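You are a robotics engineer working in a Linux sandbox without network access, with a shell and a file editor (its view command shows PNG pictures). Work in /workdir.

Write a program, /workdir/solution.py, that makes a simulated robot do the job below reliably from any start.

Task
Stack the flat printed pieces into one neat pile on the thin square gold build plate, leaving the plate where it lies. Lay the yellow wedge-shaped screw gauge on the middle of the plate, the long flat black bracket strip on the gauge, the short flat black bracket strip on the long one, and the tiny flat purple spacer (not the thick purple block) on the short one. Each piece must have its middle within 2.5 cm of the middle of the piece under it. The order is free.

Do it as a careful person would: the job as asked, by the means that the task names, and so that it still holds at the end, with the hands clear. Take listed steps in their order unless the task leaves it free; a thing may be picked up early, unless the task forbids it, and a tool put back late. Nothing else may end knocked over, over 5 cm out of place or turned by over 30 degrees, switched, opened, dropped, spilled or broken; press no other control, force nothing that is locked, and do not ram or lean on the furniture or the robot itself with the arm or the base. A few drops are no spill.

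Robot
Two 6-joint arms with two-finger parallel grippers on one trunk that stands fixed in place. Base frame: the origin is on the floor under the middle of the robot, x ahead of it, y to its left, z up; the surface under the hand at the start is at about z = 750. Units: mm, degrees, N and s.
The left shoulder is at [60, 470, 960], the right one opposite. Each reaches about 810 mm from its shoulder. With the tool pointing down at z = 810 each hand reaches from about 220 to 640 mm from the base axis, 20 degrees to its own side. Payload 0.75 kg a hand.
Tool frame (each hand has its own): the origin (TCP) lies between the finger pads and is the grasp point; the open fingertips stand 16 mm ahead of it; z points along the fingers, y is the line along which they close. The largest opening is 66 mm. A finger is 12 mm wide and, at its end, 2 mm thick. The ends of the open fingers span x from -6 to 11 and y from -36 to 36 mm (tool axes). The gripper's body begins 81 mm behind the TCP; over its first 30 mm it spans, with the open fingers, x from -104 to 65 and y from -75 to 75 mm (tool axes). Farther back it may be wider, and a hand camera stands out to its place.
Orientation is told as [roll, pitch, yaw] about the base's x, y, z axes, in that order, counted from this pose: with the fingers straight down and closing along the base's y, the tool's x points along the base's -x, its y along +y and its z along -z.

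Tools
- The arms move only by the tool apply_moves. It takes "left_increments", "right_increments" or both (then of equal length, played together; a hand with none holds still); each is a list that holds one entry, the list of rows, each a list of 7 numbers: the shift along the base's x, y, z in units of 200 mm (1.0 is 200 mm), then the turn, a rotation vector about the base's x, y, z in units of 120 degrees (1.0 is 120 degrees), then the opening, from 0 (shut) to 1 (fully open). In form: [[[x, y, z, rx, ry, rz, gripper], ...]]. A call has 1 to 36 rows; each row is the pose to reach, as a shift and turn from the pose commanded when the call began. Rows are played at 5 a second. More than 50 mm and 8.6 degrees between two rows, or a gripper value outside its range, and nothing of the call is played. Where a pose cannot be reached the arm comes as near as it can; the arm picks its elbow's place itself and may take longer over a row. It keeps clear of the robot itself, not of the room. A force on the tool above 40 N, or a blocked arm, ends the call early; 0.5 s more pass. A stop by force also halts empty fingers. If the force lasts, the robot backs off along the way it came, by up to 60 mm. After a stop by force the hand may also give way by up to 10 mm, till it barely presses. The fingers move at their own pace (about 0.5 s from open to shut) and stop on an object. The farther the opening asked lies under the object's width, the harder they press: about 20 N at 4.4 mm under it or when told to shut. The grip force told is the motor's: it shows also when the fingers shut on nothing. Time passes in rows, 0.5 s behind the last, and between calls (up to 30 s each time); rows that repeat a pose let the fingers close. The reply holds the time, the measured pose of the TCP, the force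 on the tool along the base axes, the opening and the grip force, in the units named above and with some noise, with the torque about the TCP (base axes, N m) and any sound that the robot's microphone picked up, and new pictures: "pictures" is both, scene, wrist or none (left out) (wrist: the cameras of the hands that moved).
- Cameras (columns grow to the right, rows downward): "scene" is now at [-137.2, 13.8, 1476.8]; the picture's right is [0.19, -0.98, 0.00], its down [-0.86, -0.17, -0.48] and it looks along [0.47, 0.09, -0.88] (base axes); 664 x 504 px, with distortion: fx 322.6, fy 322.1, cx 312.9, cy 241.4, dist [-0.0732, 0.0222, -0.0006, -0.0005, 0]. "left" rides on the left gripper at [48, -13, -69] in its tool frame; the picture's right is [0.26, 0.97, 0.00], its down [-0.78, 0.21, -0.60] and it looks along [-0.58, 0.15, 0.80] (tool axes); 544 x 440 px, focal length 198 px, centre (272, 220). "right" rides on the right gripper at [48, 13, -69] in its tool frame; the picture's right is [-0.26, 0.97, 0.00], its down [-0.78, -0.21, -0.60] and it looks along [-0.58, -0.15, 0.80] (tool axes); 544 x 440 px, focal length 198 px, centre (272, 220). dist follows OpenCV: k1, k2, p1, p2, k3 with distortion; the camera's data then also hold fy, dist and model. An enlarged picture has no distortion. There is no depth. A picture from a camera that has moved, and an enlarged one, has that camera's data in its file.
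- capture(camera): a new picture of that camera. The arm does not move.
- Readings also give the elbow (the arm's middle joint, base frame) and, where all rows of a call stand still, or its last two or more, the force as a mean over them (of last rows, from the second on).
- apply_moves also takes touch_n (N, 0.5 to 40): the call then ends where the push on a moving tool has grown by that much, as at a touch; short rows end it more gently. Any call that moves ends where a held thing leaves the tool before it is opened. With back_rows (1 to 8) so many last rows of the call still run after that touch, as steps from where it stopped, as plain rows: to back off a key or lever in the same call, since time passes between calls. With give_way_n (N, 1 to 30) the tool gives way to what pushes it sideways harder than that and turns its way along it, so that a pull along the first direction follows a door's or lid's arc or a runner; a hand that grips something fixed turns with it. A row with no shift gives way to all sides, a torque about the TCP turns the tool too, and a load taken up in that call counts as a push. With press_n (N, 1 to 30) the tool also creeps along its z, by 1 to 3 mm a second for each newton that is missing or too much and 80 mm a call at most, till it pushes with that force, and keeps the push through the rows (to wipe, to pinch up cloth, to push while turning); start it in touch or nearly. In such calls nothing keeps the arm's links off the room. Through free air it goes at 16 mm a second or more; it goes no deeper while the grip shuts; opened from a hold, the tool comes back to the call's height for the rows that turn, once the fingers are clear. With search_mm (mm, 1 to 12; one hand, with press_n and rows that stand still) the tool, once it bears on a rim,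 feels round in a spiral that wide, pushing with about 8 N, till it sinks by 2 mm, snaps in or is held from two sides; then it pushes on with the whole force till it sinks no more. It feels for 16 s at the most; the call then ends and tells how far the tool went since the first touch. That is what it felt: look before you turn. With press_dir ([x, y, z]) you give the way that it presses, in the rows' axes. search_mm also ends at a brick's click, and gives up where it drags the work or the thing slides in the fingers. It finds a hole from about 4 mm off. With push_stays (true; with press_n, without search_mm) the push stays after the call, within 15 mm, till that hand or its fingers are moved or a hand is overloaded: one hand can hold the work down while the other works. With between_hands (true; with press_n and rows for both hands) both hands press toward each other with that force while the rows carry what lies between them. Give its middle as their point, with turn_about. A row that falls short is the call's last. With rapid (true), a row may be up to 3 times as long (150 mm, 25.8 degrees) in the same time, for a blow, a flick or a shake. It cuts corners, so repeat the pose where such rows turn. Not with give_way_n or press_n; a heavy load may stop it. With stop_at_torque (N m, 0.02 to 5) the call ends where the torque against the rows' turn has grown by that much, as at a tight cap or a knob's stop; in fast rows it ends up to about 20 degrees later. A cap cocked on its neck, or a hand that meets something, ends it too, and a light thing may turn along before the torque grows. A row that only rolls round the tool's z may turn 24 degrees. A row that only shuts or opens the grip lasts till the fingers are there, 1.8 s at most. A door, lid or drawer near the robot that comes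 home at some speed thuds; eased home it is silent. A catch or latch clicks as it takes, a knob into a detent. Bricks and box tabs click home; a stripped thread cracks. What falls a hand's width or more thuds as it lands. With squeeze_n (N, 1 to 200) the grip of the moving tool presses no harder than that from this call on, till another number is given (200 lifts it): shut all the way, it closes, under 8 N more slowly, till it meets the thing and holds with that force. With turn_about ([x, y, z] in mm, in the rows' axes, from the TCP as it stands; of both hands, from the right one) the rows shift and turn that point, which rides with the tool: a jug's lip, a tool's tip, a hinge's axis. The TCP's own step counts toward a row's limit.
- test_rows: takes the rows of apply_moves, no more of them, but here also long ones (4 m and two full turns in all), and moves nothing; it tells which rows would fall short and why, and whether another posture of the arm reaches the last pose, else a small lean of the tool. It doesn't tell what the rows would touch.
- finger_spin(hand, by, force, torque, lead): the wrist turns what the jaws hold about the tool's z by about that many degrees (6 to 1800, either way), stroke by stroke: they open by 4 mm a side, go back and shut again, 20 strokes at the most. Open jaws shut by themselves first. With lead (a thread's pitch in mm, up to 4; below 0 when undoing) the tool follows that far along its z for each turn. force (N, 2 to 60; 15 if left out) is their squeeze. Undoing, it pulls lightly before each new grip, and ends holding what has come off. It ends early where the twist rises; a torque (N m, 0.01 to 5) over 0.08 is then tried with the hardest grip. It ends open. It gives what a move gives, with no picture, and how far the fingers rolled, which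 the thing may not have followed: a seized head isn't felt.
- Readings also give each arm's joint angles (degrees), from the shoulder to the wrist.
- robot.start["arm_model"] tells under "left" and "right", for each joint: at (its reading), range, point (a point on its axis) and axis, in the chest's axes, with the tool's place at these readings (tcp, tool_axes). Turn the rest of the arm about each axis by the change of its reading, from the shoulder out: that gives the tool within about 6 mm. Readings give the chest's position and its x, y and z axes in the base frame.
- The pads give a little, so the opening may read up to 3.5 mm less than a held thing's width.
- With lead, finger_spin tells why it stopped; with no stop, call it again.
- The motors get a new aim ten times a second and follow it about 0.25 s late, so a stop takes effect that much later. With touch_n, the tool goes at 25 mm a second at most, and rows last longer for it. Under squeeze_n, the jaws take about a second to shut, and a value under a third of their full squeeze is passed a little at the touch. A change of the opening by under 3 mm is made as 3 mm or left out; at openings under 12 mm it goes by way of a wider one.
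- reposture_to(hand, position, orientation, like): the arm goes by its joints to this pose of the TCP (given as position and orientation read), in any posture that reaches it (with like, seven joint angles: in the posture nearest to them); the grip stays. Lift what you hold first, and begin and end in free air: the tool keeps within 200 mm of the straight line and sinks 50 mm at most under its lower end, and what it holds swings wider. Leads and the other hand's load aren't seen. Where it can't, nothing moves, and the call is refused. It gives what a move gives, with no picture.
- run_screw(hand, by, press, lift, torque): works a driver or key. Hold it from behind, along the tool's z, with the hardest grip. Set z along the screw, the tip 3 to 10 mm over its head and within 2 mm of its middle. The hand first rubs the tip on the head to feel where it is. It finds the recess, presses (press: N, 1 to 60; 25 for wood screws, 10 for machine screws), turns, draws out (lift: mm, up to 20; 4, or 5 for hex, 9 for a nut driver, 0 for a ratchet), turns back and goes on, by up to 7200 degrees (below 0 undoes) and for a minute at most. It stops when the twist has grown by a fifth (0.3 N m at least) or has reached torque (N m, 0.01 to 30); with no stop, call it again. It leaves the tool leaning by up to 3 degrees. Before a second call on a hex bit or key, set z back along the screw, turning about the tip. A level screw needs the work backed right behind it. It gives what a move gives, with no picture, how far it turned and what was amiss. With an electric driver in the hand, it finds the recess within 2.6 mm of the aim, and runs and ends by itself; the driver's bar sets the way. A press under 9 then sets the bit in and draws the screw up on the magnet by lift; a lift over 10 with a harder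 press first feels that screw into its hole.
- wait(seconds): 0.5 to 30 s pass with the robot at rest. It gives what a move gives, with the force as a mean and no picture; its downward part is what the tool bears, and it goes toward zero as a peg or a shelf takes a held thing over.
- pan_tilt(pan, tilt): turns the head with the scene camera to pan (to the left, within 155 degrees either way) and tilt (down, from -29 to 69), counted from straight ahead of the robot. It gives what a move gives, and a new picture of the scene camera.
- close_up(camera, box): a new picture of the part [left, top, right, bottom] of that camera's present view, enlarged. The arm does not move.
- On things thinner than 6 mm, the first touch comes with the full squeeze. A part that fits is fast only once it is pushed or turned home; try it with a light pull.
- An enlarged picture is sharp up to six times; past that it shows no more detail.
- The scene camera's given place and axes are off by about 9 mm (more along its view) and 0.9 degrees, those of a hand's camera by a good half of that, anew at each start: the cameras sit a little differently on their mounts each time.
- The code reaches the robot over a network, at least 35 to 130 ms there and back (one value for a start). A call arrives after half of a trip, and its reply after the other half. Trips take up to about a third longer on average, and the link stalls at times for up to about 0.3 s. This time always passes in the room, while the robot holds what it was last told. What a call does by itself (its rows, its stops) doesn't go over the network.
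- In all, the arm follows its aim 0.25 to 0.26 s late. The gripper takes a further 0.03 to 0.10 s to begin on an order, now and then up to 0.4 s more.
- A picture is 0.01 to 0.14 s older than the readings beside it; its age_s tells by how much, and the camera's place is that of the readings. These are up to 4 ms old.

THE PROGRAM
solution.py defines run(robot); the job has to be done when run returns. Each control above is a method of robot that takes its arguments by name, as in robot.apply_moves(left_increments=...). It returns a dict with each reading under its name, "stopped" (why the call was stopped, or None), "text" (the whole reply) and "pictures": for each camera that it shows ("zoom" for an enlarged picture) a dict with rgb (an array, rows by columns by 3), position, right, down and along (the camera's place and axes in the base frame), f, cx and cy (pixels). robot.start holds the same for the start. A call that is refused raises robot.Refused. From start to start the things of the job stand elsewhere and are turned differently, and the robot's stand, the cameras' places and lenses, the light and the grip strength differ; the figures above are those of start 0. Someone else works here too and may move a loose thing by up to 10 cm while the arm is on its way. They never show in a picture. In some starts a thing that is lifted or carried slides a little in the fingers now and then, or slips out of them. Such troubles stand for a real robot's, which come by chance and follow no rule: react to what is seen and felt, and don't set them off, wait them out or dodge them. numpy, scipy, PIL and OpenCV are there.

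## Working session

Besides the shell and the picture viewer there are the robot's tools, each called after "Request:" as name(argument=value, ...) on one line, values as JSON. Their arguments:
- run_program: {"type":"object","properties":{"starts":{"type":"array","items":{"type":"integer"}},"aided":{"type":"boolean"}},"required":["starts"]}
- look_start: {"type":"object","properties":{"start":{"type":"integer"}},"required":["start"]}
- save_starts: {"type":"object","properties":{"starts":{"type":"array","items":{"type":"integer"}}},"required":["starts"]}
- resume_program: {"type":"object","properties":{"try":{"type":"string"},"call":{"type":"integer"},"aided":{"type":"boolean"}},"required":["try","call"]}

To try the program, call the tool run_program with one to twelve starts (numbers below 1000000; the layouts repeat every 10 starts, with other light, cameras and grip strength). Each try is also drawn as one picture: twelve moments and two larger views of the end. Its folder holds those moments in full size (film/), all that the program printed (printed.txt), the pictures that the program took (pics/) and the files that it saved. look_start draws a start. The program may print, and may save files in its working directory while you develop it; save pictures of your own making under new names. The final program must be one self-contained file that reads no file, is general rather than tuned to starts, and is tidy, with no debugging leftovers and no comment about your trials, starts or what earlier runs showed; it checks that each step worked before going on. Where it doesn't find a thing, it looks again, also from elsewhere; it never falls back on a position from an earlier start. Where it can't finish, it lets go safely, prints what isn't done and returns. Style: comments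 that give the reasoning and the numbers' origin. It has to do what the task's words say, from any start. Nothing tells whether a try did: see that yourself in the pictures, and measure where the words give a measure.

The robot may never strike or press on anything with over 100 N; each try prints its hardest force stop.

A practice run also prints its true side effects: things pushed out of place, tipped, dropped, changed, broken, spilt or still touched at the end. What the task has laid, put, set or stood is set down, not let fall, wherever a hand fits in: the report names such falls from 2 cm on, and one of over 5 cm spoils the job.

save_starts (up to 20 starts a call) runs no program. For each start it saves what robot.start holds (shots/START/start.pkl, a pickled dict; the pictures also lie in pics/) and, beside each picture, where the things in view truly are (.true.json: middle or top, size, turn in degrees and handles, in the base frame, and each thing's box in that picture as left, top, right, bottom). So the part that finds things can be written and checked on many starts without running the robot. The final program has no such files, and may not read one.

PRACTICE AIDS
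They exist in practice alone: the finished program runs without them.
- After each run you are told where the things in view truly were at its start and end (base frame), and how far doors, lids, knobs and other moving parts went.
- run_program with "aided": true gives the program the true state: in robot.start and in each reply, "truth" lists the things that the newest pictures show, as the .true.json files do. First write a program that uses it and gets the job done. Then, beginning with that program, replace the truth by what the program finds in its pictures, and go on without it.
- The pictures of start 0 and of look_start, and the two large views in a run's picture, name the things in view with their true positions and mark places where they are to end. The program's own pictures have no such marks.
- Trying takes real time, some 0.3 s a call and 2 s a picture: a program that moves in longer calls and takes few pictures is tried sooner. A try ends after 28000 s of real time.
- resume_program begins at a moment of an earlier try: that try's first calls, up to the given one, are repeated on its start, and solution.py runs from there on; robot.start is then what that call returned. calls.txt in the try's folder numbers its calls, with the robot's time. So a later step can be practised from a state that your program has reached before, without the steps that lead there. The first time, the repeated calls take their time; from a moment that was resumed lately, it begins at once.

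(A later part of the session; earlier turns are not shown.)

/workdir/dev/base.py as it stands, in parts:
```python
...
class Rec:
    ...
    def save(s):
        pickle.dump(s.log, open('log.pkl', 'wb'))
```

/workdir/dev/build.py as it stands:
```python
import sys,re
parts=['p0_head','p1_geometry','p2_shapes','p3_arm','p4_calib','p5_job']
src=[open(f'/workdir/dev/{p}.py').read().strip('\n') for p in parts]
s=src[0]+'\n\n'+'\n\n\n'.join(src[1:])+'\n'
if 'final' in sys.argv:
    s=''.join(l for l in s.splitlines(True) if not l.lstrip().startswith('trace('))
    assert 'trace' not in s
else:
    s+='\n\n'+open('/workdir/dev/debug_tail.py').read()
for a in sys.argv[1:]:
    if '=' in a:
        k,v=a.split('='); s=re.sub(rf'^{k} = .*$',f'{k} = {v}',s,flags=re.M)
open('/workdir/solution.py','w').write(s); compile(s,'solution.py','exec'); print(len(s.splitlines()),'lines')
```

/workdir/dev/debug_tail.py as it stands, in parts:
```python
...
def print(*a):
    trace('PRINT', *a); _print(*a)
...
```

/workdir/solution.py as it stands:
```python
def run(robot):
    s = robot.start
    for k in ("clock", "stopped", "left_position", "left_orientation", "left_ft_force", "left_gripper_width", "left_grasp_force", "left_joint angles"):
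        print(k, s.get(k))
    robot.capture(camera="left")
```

Request:
resume_program(try="024_start102", call=185)

```text
start 102: the program ran to its end; ended at 266 s after 1 calls; force stops 1, the hardest at 40 N; side effects: strap is still touched; picture: runs/026_start102/film.png
truly, at the start (base frame, mm): screw gauge middle [378.0, 237.0, 751.0], turned -90.0 degrees; gold build plate middle [314.0, -55.0, 751.0], turned -103.0 degrees; long flat bracket middle [336.0, -177.0, 751.0], turned 0.0 degrees; short flat bracket middle [363.0, 76.0, 751.0], turned 0.0 degrees; purple spacer middle [409.0, -318.0, 753.0], turned -144.0 degrees; kitchen scale tare button middle [511.0, -258.0, 769.0], slid to -0.0 (shut 0.0, open 2.0); sanding block middle [520.0, 120.0, 765.0], turned -86.0 degrees; sponge middle [520.0, -30.0, 766.0]; kitchen scale middle [595.0, -200.0, 759.0], turned -88.0 degrees; brass brush middle [547.0, 270.0, 756.0], turned -5.0 degrees; filament end middle [609.0, 194.0, 752.0], turned -96.0 degrees; pliers middle [487.0, -422.0, 758.0], turned -86.0 degrees; short hex key middle [663.0, 168.0, 751.0], turned -102.0 degrees; printed cup middle [690.0, -60.0, 785.0], turned -90.0 degrees; lab beaker middle [670.0, 40.0, 797.0], turned -90.0 degrees; lid middle [750.0, -180.0, 913.0], turned -90.0 degrees
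truly, at the end (base frame, mm): screw gauge middle [316.0, -58.0, 753.0], turned 160.0 degrees; gold build plate middle [314.0, -55.0, 751.0], turned -103.0 degrees; long flat bracket middle [320.0, -51.0, 755.0], turned -11.0 degrees; short flat bracket middle [365.0, 72.0, 753.0], turned 0.0 degrees; purple spacer middle [409.0, -318.0, 753.0], turned -144.0 degrees; sanding block middle [520.0, 120.0, 765.0], turned -86.0 degrees; sponge middle [520.0, -30.0, 766.0]; brass brush middle [547.0, 270.0, 756.0], turned -5.0 degrees; pliers middle [487.0, -422.0, 758.0], turned -86.0 degrees; lab beaker middle [670.0, 40.0, 797.0], turned -90.0 degrees; press handle middle [621.0, -420.0, 954.0], slid to -0.0 (shut 0.0, open 58.0); kitchen scale tare button middle [511.0, -258.0, 769.0], slid to -0.0 (shut 0.0, open 2.0); printed cup middle [690.0, -60.0, 785.0], turned -90.0 degrees; kitchen scale middle [595.0, -200.0, 759.0], turned -88.0 degrees; long hex key middle [709.0, 214.0, 751.0], turned -65.0 degrees; iron's lead middle [669.0, -376.0, 972.0]
truly, parts that move: kitchen scale tare button slides from 0 (shut) to 2 (open) mm: -0 at the start, -0 to -0 on the way, -0 at the end; press handle slides from 0 (shut) to 58 (open) mm: -0 at the start, -0 to -0 on the way, -0 at the end; insert press switch turns from -12 (shut) to 12 (open) degrees: -12 at the start, -12 to -12 on the way, -12 at the end
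clock 265.5
stopped None
left_position [362.3, 73.2, 766.8]
left_orientation [0.7, -4.1, -2.6]
left_ft_force [8.5, -13.3, -6.6]
left_gripper_width 11.9
left_grasp_force 32.7
left_joint angles [54.2, 42.7, 0.0, 82.7, -4.6, 52.7, 54.3]
```

View /workdir/dev/v102.png

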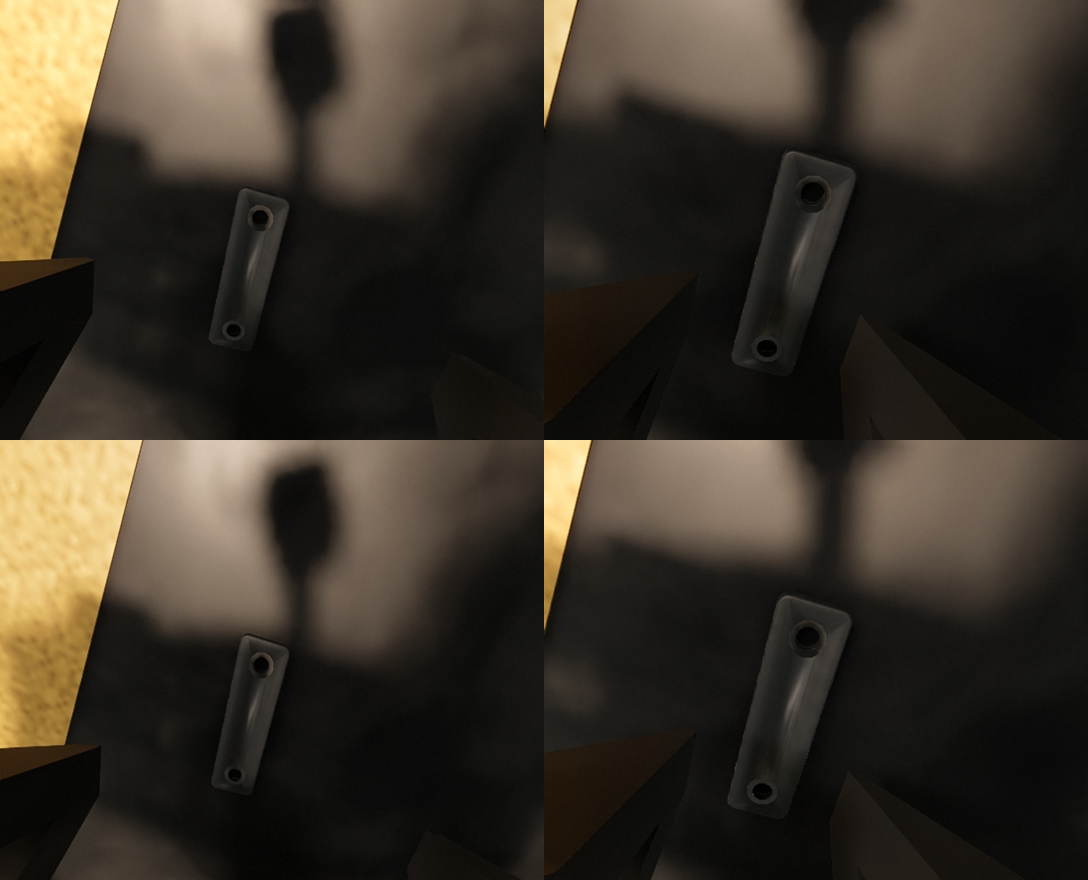

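Request:
resume_program(try="024_start102", call=168)

```text
start 102: the program ran to its end; ended at 249 s after 1 calls; force stops 1, the hardest at 40 N; side effects: strap is still touched; picture: runs/027_start102/film.png
truly, at the start (base frame, mm): screw gauge middle [378.0, 237.0, 751.0], turned -90.0 degrees; gold build plate middle [314.0, -55.0, 751.0], turned -103.0 degrees; long flat bracket middle [336.0, -177.0, 751.0], turned 0.0 degrees; short flat bracket middle [363.0, 76.0, 751.0], turned 0.0 degrees; purple spacer middle [409.0, -318.0, 753.0], turned -144.0 degrees; kitchen scale tare button middle [511.0, -258.0, 769.0], slid to -0.0 (shut 0.0, open 2.0); sanding block middle [520.0, 120.0, 765.0], turned -86.0 degrees; sponge middle [520.0, -30.0, 766.0]; kitchen scale middle [595.0, -200.0, 759.0], turned -88.0 degrees; brass brush middle [547.0, 270.0, 756.0], turned -5.0 degrees; filament end middle [609.0, 194.0, 752.0], turned -96.0 degrees; pliers middle [487.0, -422.0, 758.0], turned -86.0 degrees; short hex key middle [663.0, 168.0, 751.0], turned -102.0 degrees; printed cup middle [690.0, -60.0, 785.0], turned -90.0 degrees; lab beaker middle [670.0, 40.0, 797.0], turned -90.0 degrees; lid middle [750.0, -180.0, 913.0], turned -90.0 degrees
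truly, at the end (base frame, mm): screw gauge middle [316.0, -58.0, 753.0], turned 160.0 degrees; gold build plate middle [314.0, -55.0, 751.0], turned -103.0 degrees; long flat bracket middle [320.0, -51.0, 755.0], turned -11.0 degrees; short flat bracket middle [364.0, 77.0, 767.0], turned 0.0 degrees; purple spacer middle [409.0, -318.0, 753.0], turned -144.0 degrees; sanding block middle [520.0, 120.0, 765.0], turned -86.0 degrees; sponge middle [520.0, -30.0, 766.0]; brass brush middle [547.0, 270.0, 756.0], turned -5.0 degrees; pliers middle [487.0, -422.0, 758.0], turned -86.0 degrees; short hex key middle [663.0, 168.0, 751.0], turned -102.0 degrees; lab beaker middle [670.0, 40.0, 797.0], turned -90.0 degrees; press handle middle [621.0, -420.0, 954.0], slid to -0.0 (shut 0.0, open 58.0); kitchen scale tare button middle [511.0, -258.0, 769.0], slid to -0.0 (shut 0.0, open 2.0); printed cup middle [690.0, -60.0, 785.0], turned -90.0 degrees; kitchen scale middle [595.0, -200.0, 759.0], turned -88.0 degrees; long hex key middle [709.0, 214.0, 751.0], turned -65.0 degrees
truly, parts that move: kitchen scale tare button slides from 0 (shut) to 2 (open) mm: -0 at the start, -0 to -0 on the way, -0 at the end; press handle slides from 0 (shut) to 58 (open) mm: -0 at the start, -0 to -0 on the way, -0 at the end; insert press switch turns from -12 (shut) to 12 (open) degrees: -12 at the start, -12 to -12 on the way, -12 at the end
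clock 248.5
stopped None
left_position [361.1, 78.1, 781.7]
left_orientation [1.8, -3.5, -2.6]
left_ft_force [-1.8, 0.2, -9.3]
left_gripper_width 11.9
left_grasp_force 32.7
left_joint angles [54.0, 41.0, 0.0, 82.7, -4.7, 55.7, 54.0]
```

Request:
resume_program(try="024_start102", call=169)

```text
start 102: the program ran to its end; ended at 250 s after 1 calls; force stops 0; side effects: strap is still touched; picture: runs/028_start102/film.png
truly, at the start (base frame, mm): screw gauge middle [378.0, 237.0, 751.0], turned -90.0 degrees; gold build plate middle [314.0, -55.0, 751.0], turned -103.0 degrees; long flat bracket middle [336.0, -177.0, 751.0], turned 0.0 degrees; short flat bracket middle [363.0, 76.0, 751.0], turned 0.0 degrees; purple spacer middle [409.0, -318.0, 753.0], turned -144.0 degrees; kitchen scale tare button middle [511.0, -258.0, 769.0], slid to -0.0 (shut 0.0, open 2.0); sanding block middle [520.0, 120.0, 765.0], turned -86.0 degrees; sponge middle [520.0, -30.0, 766.0]; kitchen scale middle [595.0, -200.0, 759.0], turned -88.0 degrees; brass brush middle [547.0, 270.0, 756.0], turned -5.0 degrees; filament end middle [609.0, 194.0, 752.0], turned -96.0 degrees; pliers middle [487.0, -422.0, 758.0], turned -86.0 degrees; short hex key middle [663.0, 168.0, 751.0], turned -102.0 degrees; printed cup middle [690.0, -60.0, 785.0], turned -90.0 degrees; lab beaker middle [670.0, 40.0, 797.0], turned -90.0 degrees; lid middle [750.0, -180.0, 913.0], turned -90.0 degrees
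truly, at the end (base frame, mm): screw gauge middle [316.0, -58.0, 753.0], turned 160.0 degrees; gold build plate middle [314.0, -55.0, 751.0], turned -103.0 degrees; long flat bracket middle [320.0, -51.0, 755.0], turned -11.0 degrees; short flat bracket middle [365.0, 73.0, 769.0], turned 1.0 degrees; purple spacer middle [409.0, -318.0, 753.0], turned -144.0 degrees; sanding block middle [520.0, 120.0, 765.0], turned -86.0 degrees; sponge middle [520.0, -30.0, 766.0]; brass brush middle [547.0, 270.0, 756.0], turned -5.0 degrees; pliers middle [487.0, -422.0, 758.0], turned -86.0 degrees; short hex key middle [663.0, 168.0, 751.0], turned -102.0 degrees; lab beaker middle [670.0, 40.0, 797.0], turned -90.0 degrees; press handle middle [621.0, -420.0, 954.0], slid to -0.0 (shut 0.0, open 58.0); kitchen scale tare button middle [511.0, -258.0, 769.0], slid to -0.0 (shut 0.0, open 2.0); printed cup middle [690.0, -60.0, 785.0], turned -90.0 degrees; kitchen scale middle [595.0, -200.0, 759.0], turned -88.0 degrees; long hex key middle [709.0, 214.0, 751.0], turned -65.0 degrees
truly, parts that move: kitchen scale tare button slides from 0 (shut) to 2 (open) mm: -0 at the start, -0 to -0 on the way, -0 at the end; press handle slides from 0 (shut) to 58 (open) mm: -0 at the start, -0 to -0 on the way, -0 at the end
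clock 249.5
stopped None
left_position [362.6, 74.0, 783.3]
left_orientation [0.7, -4.3, -2.0]
left_ft_force [11.5, -16.6, -6.8]
left_gripper_width 11.9
left_grasp_force 32.7
left_joint angles [54.1, 40.7, 0.0, 82.9, -4.6, 54.4, 54.7]
```

Request:
resume_program(try="024_start102", call=166)

```text
start 102: the program ran to its end; ended at 247 s after 1 calls; force stops 0; side effects: none; picture: runs/029_start102/film.png
truly, at the start (base frame, mm): screw gauge middle [378.0, 237.0, 751.0], turned -90.0 degrees; gold build plate middle [314.0, -55.0, 751.0], turned -103.0 degrees; long flat bracket middle [336.0, -177.0, 751.0], turned 0.0 degrees; short flat bracket middle [363.0, 76.0, 751.0], turned 0.0 degrees; purple spacer middle [409.0, -318.0, 753.0], turned -144.0 degrees; kitchen scale tare button middle [511.0, -258.0, 769.0], slid to -0.0 (shut 0.0, open 2.0); sanding block middle [520.0, 120.0, 765.0], turned -86.0 degrees; sponge middle [520.0, -30.0, 766.0]; kitchen scale middle [595.0, -200.0, 759.0], turned -88.0 degrees; brass brush middle [547.0, 270.0, 756.0], turned -5.0 degrees; filament end middle [609.0, 194.0, 752.0], turned -96.0 degrees; pliers middle [487.0, -422.0, 758.0], turned -86.0 degrees; short hex key middle [663.0, 168.0, 751.0], turned -102.0 degrees; printed cup middle [690.0, -60.0, 785.0], turned -90.0 degrees; lab beaker middle [670.0, 40.0, 797.0], turned -90.0 degrees; lid middle [750.0, -180.0, 913.0], turned -90.0 degrees
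truly, at the end (base frame, mm): screw gauge middle [316.0, -58.0, 753.0], turned 160.0 degrees; gold build plate middle [314.0, -55.0, 751.0], turned -103.0 degrees; long flat bracket middle [320.0, -51.0, 755.0], turned -11.0 degrees; short flat bracket middle [363.0, 76.0, 751.0], turned 0.0 degrees; purple spacer middle [409.0, -318.0, 753.0], turned -144.0 degrees; sanding block middle [520.0, 120.0, 765.0], turned -86.0 degrees; sponge middle [520.0, -30.0, 766.0]; brass brush middle [547.0, 270.0, 756.0], turned -5.0 degrees; pliers middle [487.0, -422.0, 758.0], turned -86.0 degrees; lab beaker middle [670.0, 40.0, 797.0], turned -90.0 degrees; press handle middle [621.0, -420.0, 954.0], slid to -0.0 (shut 0.0, open 58.0); kitchen scale tare button middle [511.0, -258.0, 769.0], slid to -0.0 (shut 0.0, open 2.0); printed cup middle [690.0, -60.0, 785.0], turned -90.0 degrees; kitchen scale middle [595.0, -200.0, 759.0], turned -88.0 degrees; long hex key middle [709.0, 214.0, 751.0], turned -65.0 degrees; iron's lead middle [669.0, -376.0, 972.0]
truly, parts that move: kitchen scale tare button slides from 0 (shut) to 2 (open) mm: -0 at the start, -0 to -0 on the way, -0 at the end; press handle slides from 0 (shut) to 58 (open) mm: -0 at the start, -0 to -0 on the way, -0 at the end; insert press switch turns from -12 (shut) to 12 (open) degrees: -12 at the start, -12 to -12 on the way, -12 at the end
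clock 246.6
stopped None
left_position [359.8, 74.7, 765.7]
left_orientation [1.1, -3.8, -2.8]
left_ft_force [-10.9, 12.6, 8.8]
left_gripper_width 26.0
left_grasp_force 2.0
left_joint angles [54.3, 42.7, 0.0, 83.0, -4.6, 52.9, 54.3]
```

Request:
resume_program(try="024_start102", call=167)

```text
start 102: the program ran to its end; ended at 248 s after 1 calls; force stops 1, the hardest at 40 N; side effects: none; picture: runs/030_start102/film.png
truly, at the start (base frame, mm): screw gauge middle [378.0, 237.0, 751.0], turned -90.0 degrees; gold build plate middle [314.0, -55.0, 751.0], turned -103.0 degrees; long flat bracket middle [336.0, -177.0, 751.0], turned 0.0 degrees; short flat bracket middle [363.0, 76.0, 751.0], turned 0.0 degrees; purple spacer middle [409.0, -318.0, 753.0], turned -144.0 degrees; kitchen scale tare button middle [511.0, -258.0, 769.0], slid to -0.0 (shut 0.0, open 2.0); sanding block middle [520.0, 120.0, 765.0], turned -86.0 degrees; sponge middle [520.0, -30.0, 766.0]; kitchen scale middle [595.0, -200.0, 759.0], turned -88.0 degrees; brass brush middle [547.0, 270.0, 756.0], turned -5.0 degrees; filament end middle [609.0, 194.0, 752.0], turned -96.0 degrees; pliers middle [487.0, -422.0, 758.0], turned -86.0 degrees; short hex key middle [663.0, 168.0, 751.0], turned -102.0 degrees; printed cup middle [690.0, -60.0, 785.0], turned -90.0 degrees; lab beaker middle [670.0, 40.0, 797.0], turned -90.0 degrees; lid middle [750.0, -180.0, 913.0], turned -90.0 degrees
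truly, at the end (base frame, mm): screw gauge middle [316.0, -58.0, 753.0], turned 160.0 degrees; gold build plate middle [314.0, -55.0, 751.0], turned -103.0 degrees; long flat bracket middle [320.0, -51.0, 755.0], turned -11.0 degrees; short flat bracket middle [364.0, 75.0, 751.0], turned 0.0 degrees; purple spacer middle [409.0, -318.0, 753.0], turned -144.0 degrees; sanding block middle [520.0, 120.0, 765.0], turned -86.0 degrees; sponge middle [520.0, -30.0, 766.0]; brass brush middle [547.0, 270.0, 756.0], turned -5.0 degrees; pliers middle [487.0, -422.0, 758.0], turned -86.0 degrees; lab beaker middle [670.0, 40.0, 797.0], turned -90.0 degrees; press handle middle [621.0, -420.0, 954.0], slid to -0.0 (shut 0.0, open 58.0); kitchen scale tare button middle [511.0, -258.0, 769.0], slid to -0.0 (shut 0.0, open 2.0); printed cup middle [690.0, -60.0, 785.0], turned -90.0 degrees; kitchen scale middle [595.0, -200.0, 759.0], turned -88.0 degrees; long hex key middle [709.0, 214.0, 751.0], turned -65.0 degrees; iron's lead middle [669.0, -376.0, 972.0]
truly, parts that move: kitchen scale tare button slides from 0 (shut) to 2 (open) mm: -0 at the start, -0 to -0 on the way, -0 at the end; press handle slides from 0 (shut) to 58 (open) mm: -0 at the start, -0 to -0 on the way, -0 at the end
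clock 247.5
stopped stopped in row 1 (left hand): the force on the tool passed its limit at 40 N (the readings are from after the stop); the commanded pose is now the measured one
left_position [360.8, 75.6, 765.7]
left_orientation [1.2, -3.8, -2.6]
left_ft_force [-0.7, 0.1, -0.9]
left_gripper_width 18.7
left_grasp_force 0.1
left_joint angles [54.1, 42.7, 0.0, 83.0, -4.6, 52.9, 54.3]
```

```bash
cd /workdir/dev && python3 build.py final && cmp ../solution.py final_v1.py && echo identical
```

```text
1550 lines
identical
```

Request:
run_program(starts=[210,211,212,213,214,215,216,217,218,219], aided=false)

```text
start 210: the program ran to its end; ended at 317 s after 238 calls; force stops 0; side effects: none; picture: runs/031_start210/film.png
truly, at the start (base frame, mm): screw gauge middle [270.0, 208.0, 751.0], turned -90.0 degrees; gold build plate middle [323.0, -11.0, 751.0], turned 148.0 degrees; long flat bracket middle [283.0, -177.0, 751.0], turned 0.0 degrees; short flat bracket middle [390.0, 284.0, 751.0], turned 0.0 degrees; purple spacer middle [260.0, -290.0, 753.0], turned -50.0 degrees; brass brush middle [547.0, 320.0, 756.0], turned -5.0 degrees; sanding block middle [520.0, 170.0, 765.0], turned -86.0 degrees; kitchen scale tare button middle [511.0, -208.0, 769.0], slid to -0.0 (shut 0.0, open 2.0); failed print middle [692.0, 364.0, 756.0], turned -70.0 degrees; sponge middle [520.0, 20.0, 766.0]; long hex key middle [709.0, 264.0, 751.0], turned -65.0 degrees; kitchen scale middle [595.0, -150.0, 759.0], turned -88.0 degrees; lab beaker middle [670.0, 90.0, 797.0], turned -90.0 degrees; pliers middle [487.0, -372.0, 758.0], turned -86.0 degrees; top left parts cabinet drawer middle [861.0, 355.0, 998.0], slid to 0.0 (shut 0.0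, open 125.0); second left parts cabinet drawer middle [861.0, 355.0, 925.0], slid to 0.0 (shut 0.0, open 125.0)
truly, at the end (base frame, mm): screw gauge middle [326.0, -5.0, 753.0], turned -41.0 degrees; gold build plate middle [323.0, -11.0, 751.0], turned 148.0 degrees; long flat bracket middle [323.0, -9.0, 755.0], turned -32.0 degrees; short flat bracket middle [321.0, -10.0, 758.0], turned -31.0 degrees; purple spacer middle [322.0, -5.0, 763.0], turned -30.0 degrees; pliers middle [487.0, -372.0, 758.0], turned -86.0 degrees; press handle middle [621.0, -370.0, 954.0], slid to -0.0 (shut 0.0, open 58.0); brass brush middle [547.0, 320.0, 756.0], turned -5.0 degrees; printed block middle [550.0, -510.0, 760.0], turned -90.0 degrees; kitchen scale tare button middle [511.0, -208.0, 769.0], slid to -0.0 (shut 0.0, open 2.0); glue stick middle [495.0, -640.0, 798.0], turned -90.0 degrees; iron's lead middle [669.0, -326.0, 972.0]; printed block middle [550.0, -590.0, 760.0], turned -90.0 degrees; sanding block middle [520.0, 170.0, 765.0], turned -86.0 degrees; insert press switch middle [672.0, -411.0, 792.0], turned to -12.0 degrees (shut -12.0, open 12.0); failed print middle [640.0, -512.0, 756.0], turned -115.0 degrees
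truly, parts that move: kitchen scale tare button slides from 0 (shut) to 2 (open) mm: -0 at the start, -0 to -0 on the way, -0 at the end; top left parts cabinet drawer slides from 0 (shut) to 125 (open) mm: 0 at the start, 0 to 0 on the way, 0 at the end; second left parts cabinet drawer slides from 0 (shut) to 125 (open) mm: 0 at the start, 0 to 0 on the way, 0 at the end; press handle slides from 0 (shut) to 58 (open) mm: -0 at the start, -0 to -0 on the way, -0 at the end; insert press switch turns from -12 (shut) to 12 (open) degrees: -12 at the start, -12 to -12 on the way, -12 at the end
The pile is complete.

start 211: the program ran to its end; ended at 385 s after 294 calls; force stops 0; side effects: none; picture: runs/031_start211/film.png
truly, at the start (base frame, mm): screw gauge middle [362.0, 145.0, 751.0], turned -90.0 degrees; gold build plate middle [321.0, -62.0, 751.0], turned 88.0 degrees; long flat bracket middle [402.0, -170.0, 751.0], turned 0.0 degrees; short flat bracket middle [420.0, 136.0, 751.0], turned 0.0 degrees; purple spacer middle [357.0, -315.0, 753.0], turned -158.0 degrees; sanding block middle [520.0, 70.0, 765.0], turned -86.0 degrees; brass brush middle [547.0, 220.0, 756.0], turned -5.0 degrees; filament end middle [609.0, 145.0, 752.0], turned -96.0 degrees; sponge middle [520.0, -80.0, 766.0]; short hex key middle [663.0, 118.0, 751.0], turned -102.0 degrees; kitchen scale tare button middle [511.0, -308.0, 769.0], slid to -0.0 (shut 0.0, open 2.0); lab beaker middle [670.0, -10.0, 797.0], turned -90.0 degrees; failed print middle [691.0, 264.0, 756.0], turned -70.0 degrees; long hex key middle [709.0, 164.0, 751.0], turned -65.0 degrees; kitchen scale middle [595.0, -250.0, 759.0], turned -88.0 degrees; printed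 cup middle [690.0, -110.0, 785.0], turned -90.0 degrees
truly, at the end (base frame, mm): screw gauge middle [326.0, -60.0, 753.0], turned -93.0 degrees; gold build plate middle [321.0, -62.0, 751.0], turned 88.0 degrees; long flat bracket middle [317.0, -59.0, 755.0], turned 96.0 degrees; short flat bracket middle [317.0, -59.0, 758.0], turned -84.0 degrees; purple spacer middle [316.0, -61.0, 763.0], turned -84.0 degrees; pliers middle [487.0, -471.0, 758.0], turned -86.0 degrees; kitchen scale tare button middle [511.0, -308.0, 769.0], slid to -0.0 (shut 0.0, open 2.0); press handle middle [621.0, -470.0, 954.0], slid to -0.0 (shut 0.0, open 58.0); iron's lead middle [669.0, -426.0, 972.0]; brass brush middle [547.0, 220.0, 756.0], turned -5.0 degrees; printed block middle [550.0, -610.0, 760.0], turned -90.0 degrees; kitchen scale middle [595.0, -250.0, 759.0], turned -88.0 degrees; glue stick middle [495.0, -740.0, 798.0], turned -90.0 degrees; insert press switch middle [672.0, -511.0, 792.0], turned to -12.0 degrees (shut -12.0, open 12.0)
truly, parts that move: kitchen scale tare button slides from 0 (shut) to 2 (open) mm: -0 at the start, -0 to -0 on the way, -0 at the end; press handle slides from 0 (shut) to 58 (open) mm: -0 at the start, -0 to -0 on the way, -0 at the end; insert press switch turns from -12 (shut) to 12 (open) degrees: -12 at the start, -12 to -12 on the way, -12 at the end
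Taking a new look: the screw gauge is not seen where it was.
Taking a new look: the left arm was stopped: stopped in row 8 (left hand): the held thing left the tool; the commanded pose is now the measured one.
The pile is complete.

start 212: the program ran to its end; ended at 410 s after 293 calls; force stops 0; side effects: none; picture: runs/031_start212/film.png
truly, at the start (base frame, mm): screw gauge middle [378.0, 237.0, 751.0], turned -90.0 degrees; gold build plate middle [314.0, -55.0, 751.0], turned -103.0 degrees; long flat bracket middle [336.0, -177.0, 751.0], turned 0.0 degrees; short flat bracket middle [363.0, 76.0, 751.0], turned 0.0 degrees; purple spacer middle [409.0, -318.0, 753.0], turned -144.0 degrees; sponge middle [520.0, -30.0, 766.0]; sanding block middle [520.0, 120.0, 765.0], turned -86.0 degrees; kitchen scale tare button middle [511.0, -258.0, 769.0], slid to -0.0 (shut 0.0, open 2.0); kitchen scale middle [595.0, -200.0, 759.0], turned -88.0 degrees; brass brush middle [547.0, 270.0, 756.0], turned -5.0 degrees; pliers middle [487.0, -422.0, 758.0], turned -86.0 degrees; press handle middle [621.0, -420.0, 954.0], slid to -0.0 (shut 0.0, open 58.0); iron's lead middle [669.0, -376.0, 972.0]; lab beaker middle [670.0, 40.0, 797.0], turned -90.0 degrees; printed cup middle [690.0, -60.0, 785.0], turned -90.0 degrees; short hex key middle [663.0, 168.0, 751.0], turned -102.0 degrees
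truly, at the end (base frame, mm): screw gauge middle [323.0, -51.0, 753.0], turned -31.0 degrees; gold build plate middle [314.0, -55.0, 751.0], turned -103.0 degrees; long flat bracket middle [320.0, -59.0, 755.0], turned -22.0 degrees; short flat bracket middle [319.0, -58.0, 758.0], turned -22.0 degrees; purple spacer middle [316.0, -61.0, 763.0], turned 158.0 degrees; pliers middle [487.0, -422.0, 758.0], turned -86.0 degrees; press handle middle [621.0, -420.0, 954.0], slid to -0.0 (shut 0.0, open 58.0); kitchen scale tare button middle [511.0, -258.0, 769.0], slid to -0.0 (shut 0.0, open 2.0); iron's lead middle [669.0, -376.0, 972.0]; brass brush middle [547.0, 270.0, 756.0], turned -5.0 degrees; printed block middle [550.0, -560.0, 760.0], turned -90.0 degrees; glue stick middle [495.0, -690.0, 798.0], turned -90.0 degrees; printed block middle [550.0, -640.0, 760.0], turned -90.0 degrees; sanding block middle [520.0, 120.0, 765.0], turned -86.0 degrees; kitchen scale middle [595.0, -200.0, 759.0], turned -88.0 degrees; insert press switch middle [671.0, -461.0, 792.0], turned to -12.0 degrees (shut -12.0, open 12.0)
truly, parts that move: kitchen scale tare button slides from 0 (shut) to 2 (open) mm: -0 at the start, -0 to -0 on the way, -0 at the end; press handle slides from 0 (shut) to 58 (open) mm: -0 at the start, -0 to -0 on the way, -0 at the end; insert press switch turns from -12 (shut) to 12 (open) degrees: -12 at the start, -12 to -12 on the way, -12 at the end
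Taking a new look: the right arm was stopped: stopped in row 5 (right hand): the held thing left the tool; the commanded pose is now the measured one.
Taking a new look: the long flat bracket is not seen where it was.
The pile is complete.

start 213: the program ran to its end; ended at 302 s after 240 calls; force stops 0; side effects: none; picture: runs/031_start213/film.png
truly, at the start (base frame, mm): screw gauge middle [283.0, 203.0, 751.0], turned -90.0 degrees; gold build plate middle [296.0, -8.0, 751.0], turned 76.0 degrees; long flat bracket middle [387.0, -284.0, 751.0], turned 0.0 degrees; short flat bracket middle [403.0, 194.0, 751.0], turned 0.0 degrees; purple spacer middle [315.0, -231.0, 753.0], turned -173.0 degrees; sanding block middle [520.0, 170.0, 765.0], turned -86.0 degrees; kitchen scale tare button middle [511.0, -208.0, 769.0], slid to -0.0 (shut 0.0, open 2.0); sponge middle [520.0, 20.0, 766.0]; pliers middle [487.0, -371.0, 758.0], turned -86.0 degrees; brass brush middle [547.0, 320.0, 756.0], turned -5.0 degrees; kitchen scale middle [595.0, -150.0, 759.0], turned -88.0 degrees; press handle middle [621.0, -370.0, 954.0], slid to -0.0 (shut 0.0, open 58.0); iron's lead middle [669.0, -326.0, 972.0]; lab beaker middle [670.0, 90.0, 797.0], turned -90.0 degrees; short hex key middle [663.0, 218.0, 751.0], turned -102.0 degrees; lid middle [750.0, -130.0, 913.0], turned -90.0 degrees
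truly, at the end (base frame, mm): screw gauge middle [297.0, 3.0, 753.0], turned -23.0 degrees; gold build plate middle [296.0, -8.0, 751.0], turned 76.0 degrees; long flat bracket middle [294.0, -1.0, 755.0], turned -14.0 degrees; short flat bracket middle [293.0, 1.0, 758.0], turned -13.0 degrees; purple spacer middle [294.0, 0.0, 763.0], turned 167.0 degrees; pliers middle [487.0, -371.0, 758.0], turned -86.0 degrees; press handle middle [621.0, -370.0, 954.0], slid to -0.0 (shut 0.0, open 58.0); brass brush middle [547.0, 320.0, 756.0], turned -5.0 degrees; printed block middle [550.0, -510.0, 760.0], turned -90.0 degrees; kitchen scale tare button middle [511.0, -208.0, 769.0], slid to -0.0 (shut 0.0, open 2.0); glue stick middle [495.0, -640.0, 798.0], turned -90.0 degrees; iron's lead middle [669.0, -326.0, 972.0]; sanding block middle [520.0, 170.0, 765.0], turned -86.0 degrees; printed block middle [550.0, -590.0, 760.0], turned -90.0 degrees; insert press switch middle [672.0, -411.0, 792.0], turned to -12.0 degrees (shut -12.0, open 12.0); failed print middle [640.0, -512.0, 756.0], turned -115.0 degrees
truly, parts that move: kitchen scale tare button slides from 0 (shut) to 2 (open) mm: -0 at the start, -0 to -0 on the way, -0 at the end; press handle slides from 0 (shut) to 58 (open) mm: -0 at the start, -0 to -0 on the way, -0 at the end; insert press switch turns from -12 (shut) to 12 (open) degrees: -12 at the start, -12 to -12 on the way, -12 at the end
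The pile is complete.

start 214: the program ran to its end; ended at 312 s after 240 calls; force stops 0; side effects: none; picture: runs/031_start214/film.png
truly, at the start (base frame, mm): screw gauge middle [373.0, 157.0, 751.0], turned -90.0 degrees; gold build plate middle [294.0, -44.0, 751.0], turned 160.0 degrees; long flat bracket middle [365.0, -259.0, 751.0], turned 0.0 degrees; short flat bracket middle [421.0, 197.0, 751.0], turned 0.0 degrees; purple spacer middle [286.0, -207.0, 753.0], turned 53.0 degrees; kitchen scale tare button middle [511.0, -208.0, 769.0], slid to -0.0 (shut 0.0, open 2.0); sanding block middle [520.0, 170.0, 765.0], turned -86.0 degrees; sponge middle [520.0, 20.0, 766.0]; kitchen scale middle [595.0, -150.0, 759.0], turned -88.0 degrees; pliers middle [487.0, -372.0, 758.0], turned -86.0 degrees; press handle middle [621.0, -370.0, 954.0], slid to -0.0 (shut 0.0, open 58.0); brass brush middle [547.0, 320.0, 756.0], turned -5.0 degrees; filament end middle [609.0, 244.0, 752.0], turned -96.0 degrees; iron's lead middle [669.0, -326.0, 972.0]; lab beaker middle [670.0, 90.0, 797.0], turned -90.0 degrees; short hex key middle [663.0, 218.0, 751.0], turned -102.0 degrees
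truly, at the end (base frame, mm): screw gauge middle [297.0, -43.0, 753.0], turned -24.0 degrees; gold build plate middle [295.0, -44.0, 751.0], turned 160.0 degrees; long flat bracket middle [294.0, -49.0, 755.0], turned -15.0 degrees; short flat bracket middle [294.0, -50.0, 758.0], turned -15.0 degrees; purple spacer middle [292.0, -54.0, 762.0], turned -16.0 degrees; pliers middle [487.0, -372.0, 758.0], turned -86.0 degrees; press handle middle [621.0, -370.0, 954.0], slid to -0.0 (shut 0.0, open 58.0); printed block middle [550.0, -510.0, 760.0], turned -90.0 degrees; brass brush middle [547.0, 320.0, 756.0], turned -5.0 degrees; kitchen scale tare button middle [511.0, -208.0, 769.0], slid to -0.0 (shut 0.0, open 2.0); glue stick middle [495.0, -640.0, 798.0], turned -90.0 degrees; iron's lead middle [669.0, -326.0, 972.0]; sanding block middle [520.0, 170.0, 765.0], turned -86.0 degrees; printed block middle [550.0, -590.0, 760.0], turned -90.0 degrees; insert press switch middle [672.0, -411.0, 792.0], turned to -12.0 degrees (shut -12.0, open 12.0); failed print middle [640.0, -512.0, 756.0], turned -115.0 degrees
truly, parts that move: kitchen scale tare button slides from 0 (shut) to 2 (open) mm: -0 at the start, -0 to -0 on the way, -0 at the end; press handle slides from 0 (shut) to 58 (open) mm: -0 at the start, -0 to -0 on the way, -0 at the end; insert press switch turns from -12 (shut) to 12 (open) degrees: -12 at the start, -12 to -12 on the way, -12 at the end
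The pile is complete.

start 215: the program ran to its end; ended at 312 s after 242 calls; force stops 0; side effects: none; picture: runs/031_start215/film.png
truly, at the start (base frame, mm): screw gauge middle [396.0, 195.0, 751.0], turned -90.0 degrees; gold build plate middle [352.0, 0.0, 751.0], turned -87.0 degrees; long flat bracket middle [326.0, -318.0, 751.0], turned 0.0 degrees; short flat bracket middle [398.0, 125.0, 751.0], turned 0.0 degrees; purple spacer middle [384.0, -156.0, 753.0], turned 1.0 degrees; kitchen scale tare button middle [511.0, -258.0, 769.0], slid to -0.0 (shut 0.0, open 2.0); kitchen scale middle [595.0, -200.0, 759.0], turned -88.0 degrees; press handle middle [621.0, -420.0, 954.0], slid to -0.0 (shut 0.0, open 58.0); iron's lead middle [669.0, -376.0, 972.0]; sponge middle [520.0, -30.0, 766.0]; pliers middle [487.0, -421.0, 758.0], turned -86.0 degrees; sanding block middle [520.0, 120.0, 765.0], turned -86.0 degrees; lid middle [750.0, -180.0, 913.0], turned -90.0 degrees; brass brush middle [547.0, 270.0, 756.0], turned -5.0 degrees; printed cup middle [690.0, -60.0, 785.0], turned -90.0 degrees; alcohol bottle middle [750.0, -180.0, 834.0], turned -90.0 degrees
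truly, at the end (base frame, mm): screw gauge middle [360.0, 6.0, 753.0], turned -5.0 degrees; gold build plate middle [353.0, -1.0, 751.0], turned -87.0 degrees; long flat bracket middle [360.0, 0.0, 755.0], turned 4.0 degrees; short flat bracket middle [362.0, 2.0, 758.0], turned 6.0 degrees; purple spacer middle [363.0, 1.0, 763.0], turned 5.0 degrees; pliers middle [487.0, -421.0, 758.0], turned -86.0 degrees; press handle middle [621.0, -420.0, 954.0], slid to -0.0 (shut 0.0, open 58.0); kitchen scale tare button middle [511.0, -258.0, 769.0], slid to -0.0 (shut 0.0, open 2.0); iron's lead middle [669.0, -376.0, 972.0]; brass brush middle [547.0, 270.0, 756.0], turned -5.0 degrees; printed block middle [550.0, -560.0, 760.0], turned -90.0 degrees; glue stick middle [495.0, -690.0, 798.0], turned -90.0 degrees; printed block middle [550.0, -640.0, 760.0], turned -90.0 degrees; sanding block middle [520.0, 120.0, 765.0], turned -86.0 degrees; kitchen scale middle [595.0, -200.0, 759.0], turned -88.0 degrees; insert press switch middle [672.0, -461.0, 792.0], turned to -12.0 degrees (shut -12.0, open 12.0)
truly, parts that move: kitchen scale tare button slides from 0 (shut) to 2 (open) mm: -0 at the start, -0 to -0 on the way, -0 at the end; press handle slides from 0 (shut) to 58 (open) mm: -0 at the start, -0 to -0 on the way, -0 at the end; insert press switch turns from -12 (shut) to 12 (open) degrees: -12 at the start, -12 to -12 on the way, -12 at the end
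The pile is complete.

start 216: the program ran to its end; ended at 312 s after 242 calls; force stops 0; side effects: none; picture: runs/031_start216/film.png
truly, at the start (base frame, mm): screw gauge middle [273.0, 230.0, 751.0], turned -90.0 degrees; gold build plate middle [329.0, -41.0, 751.0], turned 173.0 degrees; long flat bracket middle [347.0, -189.0, 751.0], turned 0.0 degrees; short flat bracket middle [424.0, 204.0, 751.0], turned 0.0 degrees; purple spacer middle [235.0, -204.0, 753.0], turned -90.0 degrees; brass brush middle [547.0, 270.0, 756.0], turned -5.0 degrees; failed print middle [692.0, 314.0, 756.0], turned -70.0 degrees; sanding block middle [520.0, 120.0, 765.0], turned -86.0 degrees; sponge middle [520.0, -30.0, 766.0]; long hex key middle [709.0, 214.0, 751.0], turned -65.0 degrees; kitchen scale tare button middle [511.0, -258.0, 769.0], slid to -0.0 (shut 0.0, open 2.0); kitchen scale middle [595.0, -200.0, 759.0], turned -88.0 degrees; lab beaker middle [670.0, 40.0, 797.0], turned -90.0 degrees; second left parts cabinet drawer middle [861.0, 305.0, 925.0], slid to 0.0 (shut 0.0, open 125.0); top left parts cabinet drawer middle [861.0, 305.0, 998.0], slid to 0.0 (shut 0.0, open 125.0); third left parts cabinet drawer middle [861.0, 305.0, 852.0], slid to 0.0 (shut 0.0, open 125.0)
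truly, at the end (base frame, mm): screw gauge middle [338.0, -48.0, 753.0], turned -87.0 degrees; gold build plate middle [330.0, -41.0, 751.0], turned 173.0 degrees; long flat bracket middle [333.0, -47.0, 755.0], turned 102.0 degrees; short flat bracket middle [331.0, -44.0, 758.0], turned -78.0 degrees; purple spacer middle [330.0, -47.0, 763.0], turned -77.0 degrees; pliers middle [487.0, -422.0, 758.0], turned -86.0 degrees; press handle middle [621.0, -420.0, 954.0], slid to -0.0 (shut 0.0, open 58.0); kitchen scale tare button middle [511.0, -258.0, 769.0], slid to -0.0 (shut 0.0, open 2.0); iron's lead middle [669.0, -376.0, 972.0]; brass brush middle [547.0, 270.0, 756.0], turned -5.0 degrees; printed block middle [550.0, -560.0, 760.0], turned -90.0 degrees; glue stick middle [495.0, -690.0, 798.0], turned -90.0 degrees; printed block middle [550.0, -640.0, 760.0], turned -90.0 degrees; sanding block middle [520.0, 120.0, 765.0], turned -86.0 degrees; kitchen scale middle [595.0, -200.0, 759.0], turned -88.0 degrees; insert press switch middle [671.0, -461.0, 792.0], turned to -12.0 degrees (shut -12.0, open 12.0)
truly, parts that move: kitchen scale tare button slides from 0 (shut) to 2 (open) mm: -0 at the start, -0 to -0 on the way, -0 at the end; second left parts cabinet drawer slides from 0 (shut) to 125 (open) mm: 0 at the start, 0 to 0 on the way, 0 at the end; top left parts cabinet drawer slides from 0 (shut) to 125 (open) mm: 0 at the start, 0 to 0 on the way, 0 at the end; third left parts cabinet drawer slides from 0 (shut) to 125 (open) mm: 0 at the start, 0 to 0 on the way, 0 at the end; press handle slides from 0 (shut) to 58 (open) mm: -0 at the start, -0 to -0 on the way, -0 at the end; insert press switch turns from -12 (shut) to 12 (open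) degrees: -12 at the start, -12 to -12 on the way, -12 at the end
The pile is complete.

start 217: the program ran to its end; ended at 375 s after 288 calls; force stops 0; side effects: none; picture: runs/031_start217/film.png
truly, at the start (base frame, mm): screw gauge middle [314.0, 186.0, 751.0], turned -90.0 degrees; gold build plate middle [329.0, -20.0, 751.0], turned -20.0 degrees; long flat bracket middle [338.0, -286.0, 751.0], turned 0.0 degrees; short flat bracket middle [311.0, 129.0, 751.0], turned 0.0 degrees; purple spacer middle [396.0, -245.0, 753.0], turned -159.0 degrees; sanding block middle [520.0, 120.0, 765.0], turned -86.0 degrees; kitchen scale tare button middle [511.0, -258.0, 769.0], slid to -0.0 (shut 0.0, open 2.0); sponge middle [520.0, -30.0, 766.0]; brass brush middle [547.0, 270.0, 756.0], turned -5.0 degrees; kitchen scale middle [595.0, -200.0, 759.0], turned -88.0 degrees; filament end middle [609.0, 194.0, 752.0], turned -96.0 degrees; pliers middle [487.0, -422.0, 758.0], turned -86.0 degrees; short hex key middle [663.0, 168.0, 751.0], turned -102.0 degrees; press handle middle [621.0, -420.0, 954.0], slid to -0.0 (shut 0.0, open 58.0); lab beaker middle [670.0, 40.0, 797.0], turned -90.0 degrees; iron's lead middle [669.0, -376.0, 972.0]
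truly, at the end (base frame, mm): screw gauge middle [331.0, -12.0, 753.0], turned -29.0 degrees; gold build plate middle [324.0, -19.0, 751.0], turned -19.0 degrees; long flat bracket middle [330.0, -18.0, 755.0], turned -21.0 degrees; short flat bracket middle [330.0, -17.0, 758.0], turned -21.0 degrees; purple spacer middle [329.0, -16.0, 763.0], turned -22.0 degrees; pliers middle [487.0, -422.0, 758.0], turned -86.0 degrees; press handle middle [621.0, -420.0, 954.0], slid to -0.0 (shut 0.0, open 58.0); kitchen scale tare button middle [511.0, -258.0, 769.0], slid to -0.0 (shut 0.0, open 2.0); iron's lead middle [669.0, -376.0, 972.0]; brass brush middle [547.0, 270.0, 756.0], turned -5.0 degrees; printed block middle [550.0, -560.0, 760.0], turned -90.0 degrees; glue stick middle [495.0, -690.0, 798.0], turned -90.0 degrees; printed block middle [550.0, -640.0, 760.0], turned -90.0 degrees; sanding block middle [520.0, 120.0, 765.0], turned -86.0 degrees; kitchen scale middle [595.0, -200.0, 759.0], turned -88.0 degrees; insert press switch middle [671.0, -461.0, 792.0], turned to -12.0 degrees (shut -12.0, open 12.0)
truly, parts that move: kitchen scale tare button slides from 0 (shut) to 2 (open) mm: -0 at the start, -0 to -0 on the way, -0 at the end; press handle slides from 0 (shut) to 58 (open) mm: -0 at the start, -0 to -0 on the way, -0 at the end; insert press switch turns from -12 (shut) to 12 (open) degrees: -12 at the start, -12 to -12 on the way, -12 at the end
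Taking a new look: the left arm was stopped: stopped in row 3 (left hand): the held thing left the tool; the commanded pose is now the measured one.
Taking a new look: the purple spacer is not seen where it was.
The pile is complete.

start 218: the program ran to its end; ended at 359 s after 271 calls; force stops 0; side effects: none; picture: runs/031_start218/film.png
truly, at the start (base frame, mm): screw gauge middle [323.0, 152.0, 751.0], turned -90.0 degrees; gold build plate middle [462.0, -28.0, 751.0], turned -87.0 degrees; long flat bracket middle [500.0, -154.0, 751.0], turned 0.0 degrees; short flat bracket middle [538.0, 224.0, 751.0], turned 0.0 degrees; purple spacer middle [347.0, -344.0, 753.0], turned 152.0 degrees; kitchen scale tare button middle [611.0, -258.0, 769.0], slid to -0.0 (shut 0.0, open 2.0); sanding block middle [620.0, 120.0, 765.0], turned -86.0 degrees; sponge middle [620.0, -30.0, 766.0]; brass brush middle [647.0, 270.0, 756.0], turned -5.0 degrees; kitchen scale middle [695.0, -200.0, 759.0], turned -88.0 degrees; pliers middle [587.0, -422.0, 758.0], turned -86.0 degrees; press handle middle [721.0, -420.0, 954.0], slid to -0.0 (shut 0.0, open 58.0); iron's lead middle [769.0, -377.0, 972.0]; short hex key middle [763.0, 168.0, 751.0], turned -102.0 degrees
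truly, at the end (base frame, mm): screw gauge middle [467.0, -37.0, 753.0], turned 154.0 degrees; gold build plate middle [462.0, -28.0, 751.0], turned -87.0 degrees; long flat bracket middle [470.0, -31.0, 755.0], turned -17.0 degrees; short flat bracket middle [469.0, -31.0, 758.0], turned -17.0 degrees; purple spacer middle [462.0, -32.0, 763.0], turned 163.0 degrees; pliers middle [587.0, -422.0, 758.0], turned -86.0 degrees; kitchen scale tare button middle [611.0, -258.0, 769.0], slid to -0.0 (shut 0.0, open 2.0); press handle middle [721.0, -420.0, 954.0], slid to -0.0 (shut 0.0, open 58.0)
truly, parts that move: kitchen scale tare button slides from 0 (shut) to 2 (open) mm: -0 at the start, -0 to -0 on the way, -0 at the end; press handle slides from 0 (shut) to 58 (open) mm: -0 at the start, -0 to -0 on the way, -0 at the end; top grey drawer unit drawer slides from 0 (shut) to 455 (open) mm: 0 at the start, 0 to 0 on the way, 0 at the end; insert press switch turns from -12 (shut) to 12 (open) degrees: -12 at the start, -12 to -12 on the way, -12 at the end
Taking a new look: the right arm was stopped: stopped in row 5 (right hand): the held thing left the tool; the commanded pose is now the measured one.
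The pile is complete.

start 219: the program ran to its end; ended at 363 s after 269 calls; force stops 0; side effects: none; picture: runs/031_start219/film.png
truly, at the start (base frame, mm): screw gauge middle [361.0, 233.0, 751.0], turned -90.0 degrees; gold build plate middle [387.0, 8.0, 751.0], turned 178.0 degrees; long flat bracket middle [443.0, -108.0, 751.0], turned 0.0 degrees; short flat bracket middle [447.0, 231.0, 751.0], turned 0.0 degrees; purple spacer middle [321.0, -248.0, 753.0], turned -7.0 degrees; sanding block middle [620.0, 220.0, 765.0], turned -86.0 degrees; sponge middle [620.0, 70.0, 766.0]; kitchen scale tare button middle [611.0, -158.0, 769.0], slid to -0.0 (shut 0.0, open 2.0); pliers middle [587.0, -322.0, 758.0], turned -86.0 degrees; brass brush middle [647.0, 370.0, 756.0], turned -5.0 degrees; kitchen scale middle [695.0, -100.0, 759.0], turned -88.0 degrees; press handle middle [721.0, -320.0, 954.0], slid to -0.0 (shut 0.0, open 58.0); lab beaker middle [770.0, 140.0, 797.0], turned -90.0 degrees
truly, at the end (base frame, mm): screw gauge middle [394.0, 5.0, 753.0], turned -9.0 degrees; gold build plate middle [392.0, 4.0, 751.0], turned 178.0 degrees; long flat bracket middle [391.0, 2.0, 755.0], turned 1.0 degrees; short flat bracket middle [391.0, 1.0, 758.0], turned 1.0 degrees; purple spacer middle [391.0, 1.0, 763.0], turned 0.0 degrees; pliers middle [587.0, -322.0, 758.0], turned -86.0 degrees; filament end middle [599.0, -495.0, 752.0], turned -82.0 degrees; glue stick middle [595.0, -590.0, 798.0], turned -90.0 degrees; large brass insert middle [650.0, -460.0, 772.0], slid to 0.0 (shut 0.0, open 6.0); printed block middle [650.0, -460.0, 760.0], turned -90.0 degrees; press handle middle [721.0, -320.0, 954.0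], slid to -0.0 (shut 0.0, open 58.0); brass brush middle [647.0, 370.0, 756.0], turned -5.0 degrees; sanding block middle [620.0, 220.0, 765.0], turned -86.0 degrees; printed block middle [650.0, -540.0, 760.0], turned -90.0 degrees
truly, parts that move: kitchen scale tare button slides from 0 (shut) to 2 (open) mm: -0 at the start, -0 to -0 on the way, -0 at the end; press handle slides from 0 (shut) to 58 (open) mm: -0 at the start, -0 to -0 on the way, -0 at the end; top grey drawer unit drawer slides from 0 (shut) to 455 (open) mm: 0 at the start, 0 to 0 on the way, 0 at the end; insert press switch turns from -12 (shut) to 12 (open) degrees: -12 at the start, -12 to -12 on the way, -12 at the end; large brass insert slides from 0 (shut) to 6 (open) mm: 0 at the start, 0 to 0 on the way, 0 at the end
Taking a new look: the left arm was stopped: stopped in row 3 (left hand): the held thing left the tool; the commanded pose is now the measured one.
The pile is complete.
```

```bash
cd /workdir && python3 - <<'EOF'
import numpy as np, glob, json, os
from PIL import Image, ImageDraw
R={210:[(323,-11),(323,-11),(326,-5),(323,-9),(321,-10),(322,-5)],
211:[(321,-62),(321,-62),(326,-60),(317,-59),(317,-59),(316,-61)],
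212:[(314,-55),(314,-55),(323,-51),(320,-59),(319,-58),(316,-61)],
213:[(296,-8),(296,-8),(297,3),(294,-1),(293,1),(294,0)],
214:[(294,-44),(295,-44),(297,-43),(294,-49),(294,-50),(292,-54)],
215:[(352,0),(353,-1),(360,6),(360,0),(362,2),(363,1)],
216:[(329,-41),(330,-41),(338,-48),(333,-47),(331,-44),(330,-47)],
217:[(329,-20),(324,-19),(331,-12),(330,-18),(330,-17),(329,-16)],
218:[(462,-28),(462,-28),(467,-37),(470,-31),(469,-31),(462,-32)],
219:[(387,8),(392,4),(394,5),(391,2),(391,1),(391,1)]}
print('start plate-shift gauge long short spacer')
for k,v in R.items(): print(k,np.round(np.linalg.norm(np.diff(np.array(v,float),axis=0),axis=1),1))
W=Image.new('RGB',(4*408,3*330))
for i,k in enumerate(R):
    fs=sorted(glob.glob(f'runs/031_start{k}/pics/*.png'))
    last_scene=max(j for j,f in enumerate(fs) if f.endswith('_scene.png'))
    m=Image.open(fs[last_scene-1]).convert('RGB').resize((408,330))
    ImageDraw.Draw(m).text((4,4),str(k),fill=(255,0,0))
    W.paste(m,((i%4)*408,(i//4)*330))
    if k==214: print(fs[last_scene-1]); Image.open(fs[last_scene-1]).resize((1088,880)).save('dev/v214.png')
W.save('dev/vend.png')
EOF
```

```text
start plate-shift gauge long short spacer
210 [0.  6.7 5.  2.2 5.1]
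211 [0.  5.4 9.1 0.  2.2]
212 [0.  9.8 8.5 1.4 4.2]
213 [ 0.  11.   5.   2.2  1.4]
214 [1.  2.2 6.7 1.  4.5]
215 [1.4 9.9 6.  2.8 1.4]
216 [ 1.  10.6  5.1  3.6  3.2]
217 [5.1 9.9 6.1 1.  1.4]
218 [ 0.  10.3  6.7  1.   7.1]
219 [6.4 2.2 4.2 1.  0. ]
runs/031_start214/pics/259_zoom.png
```

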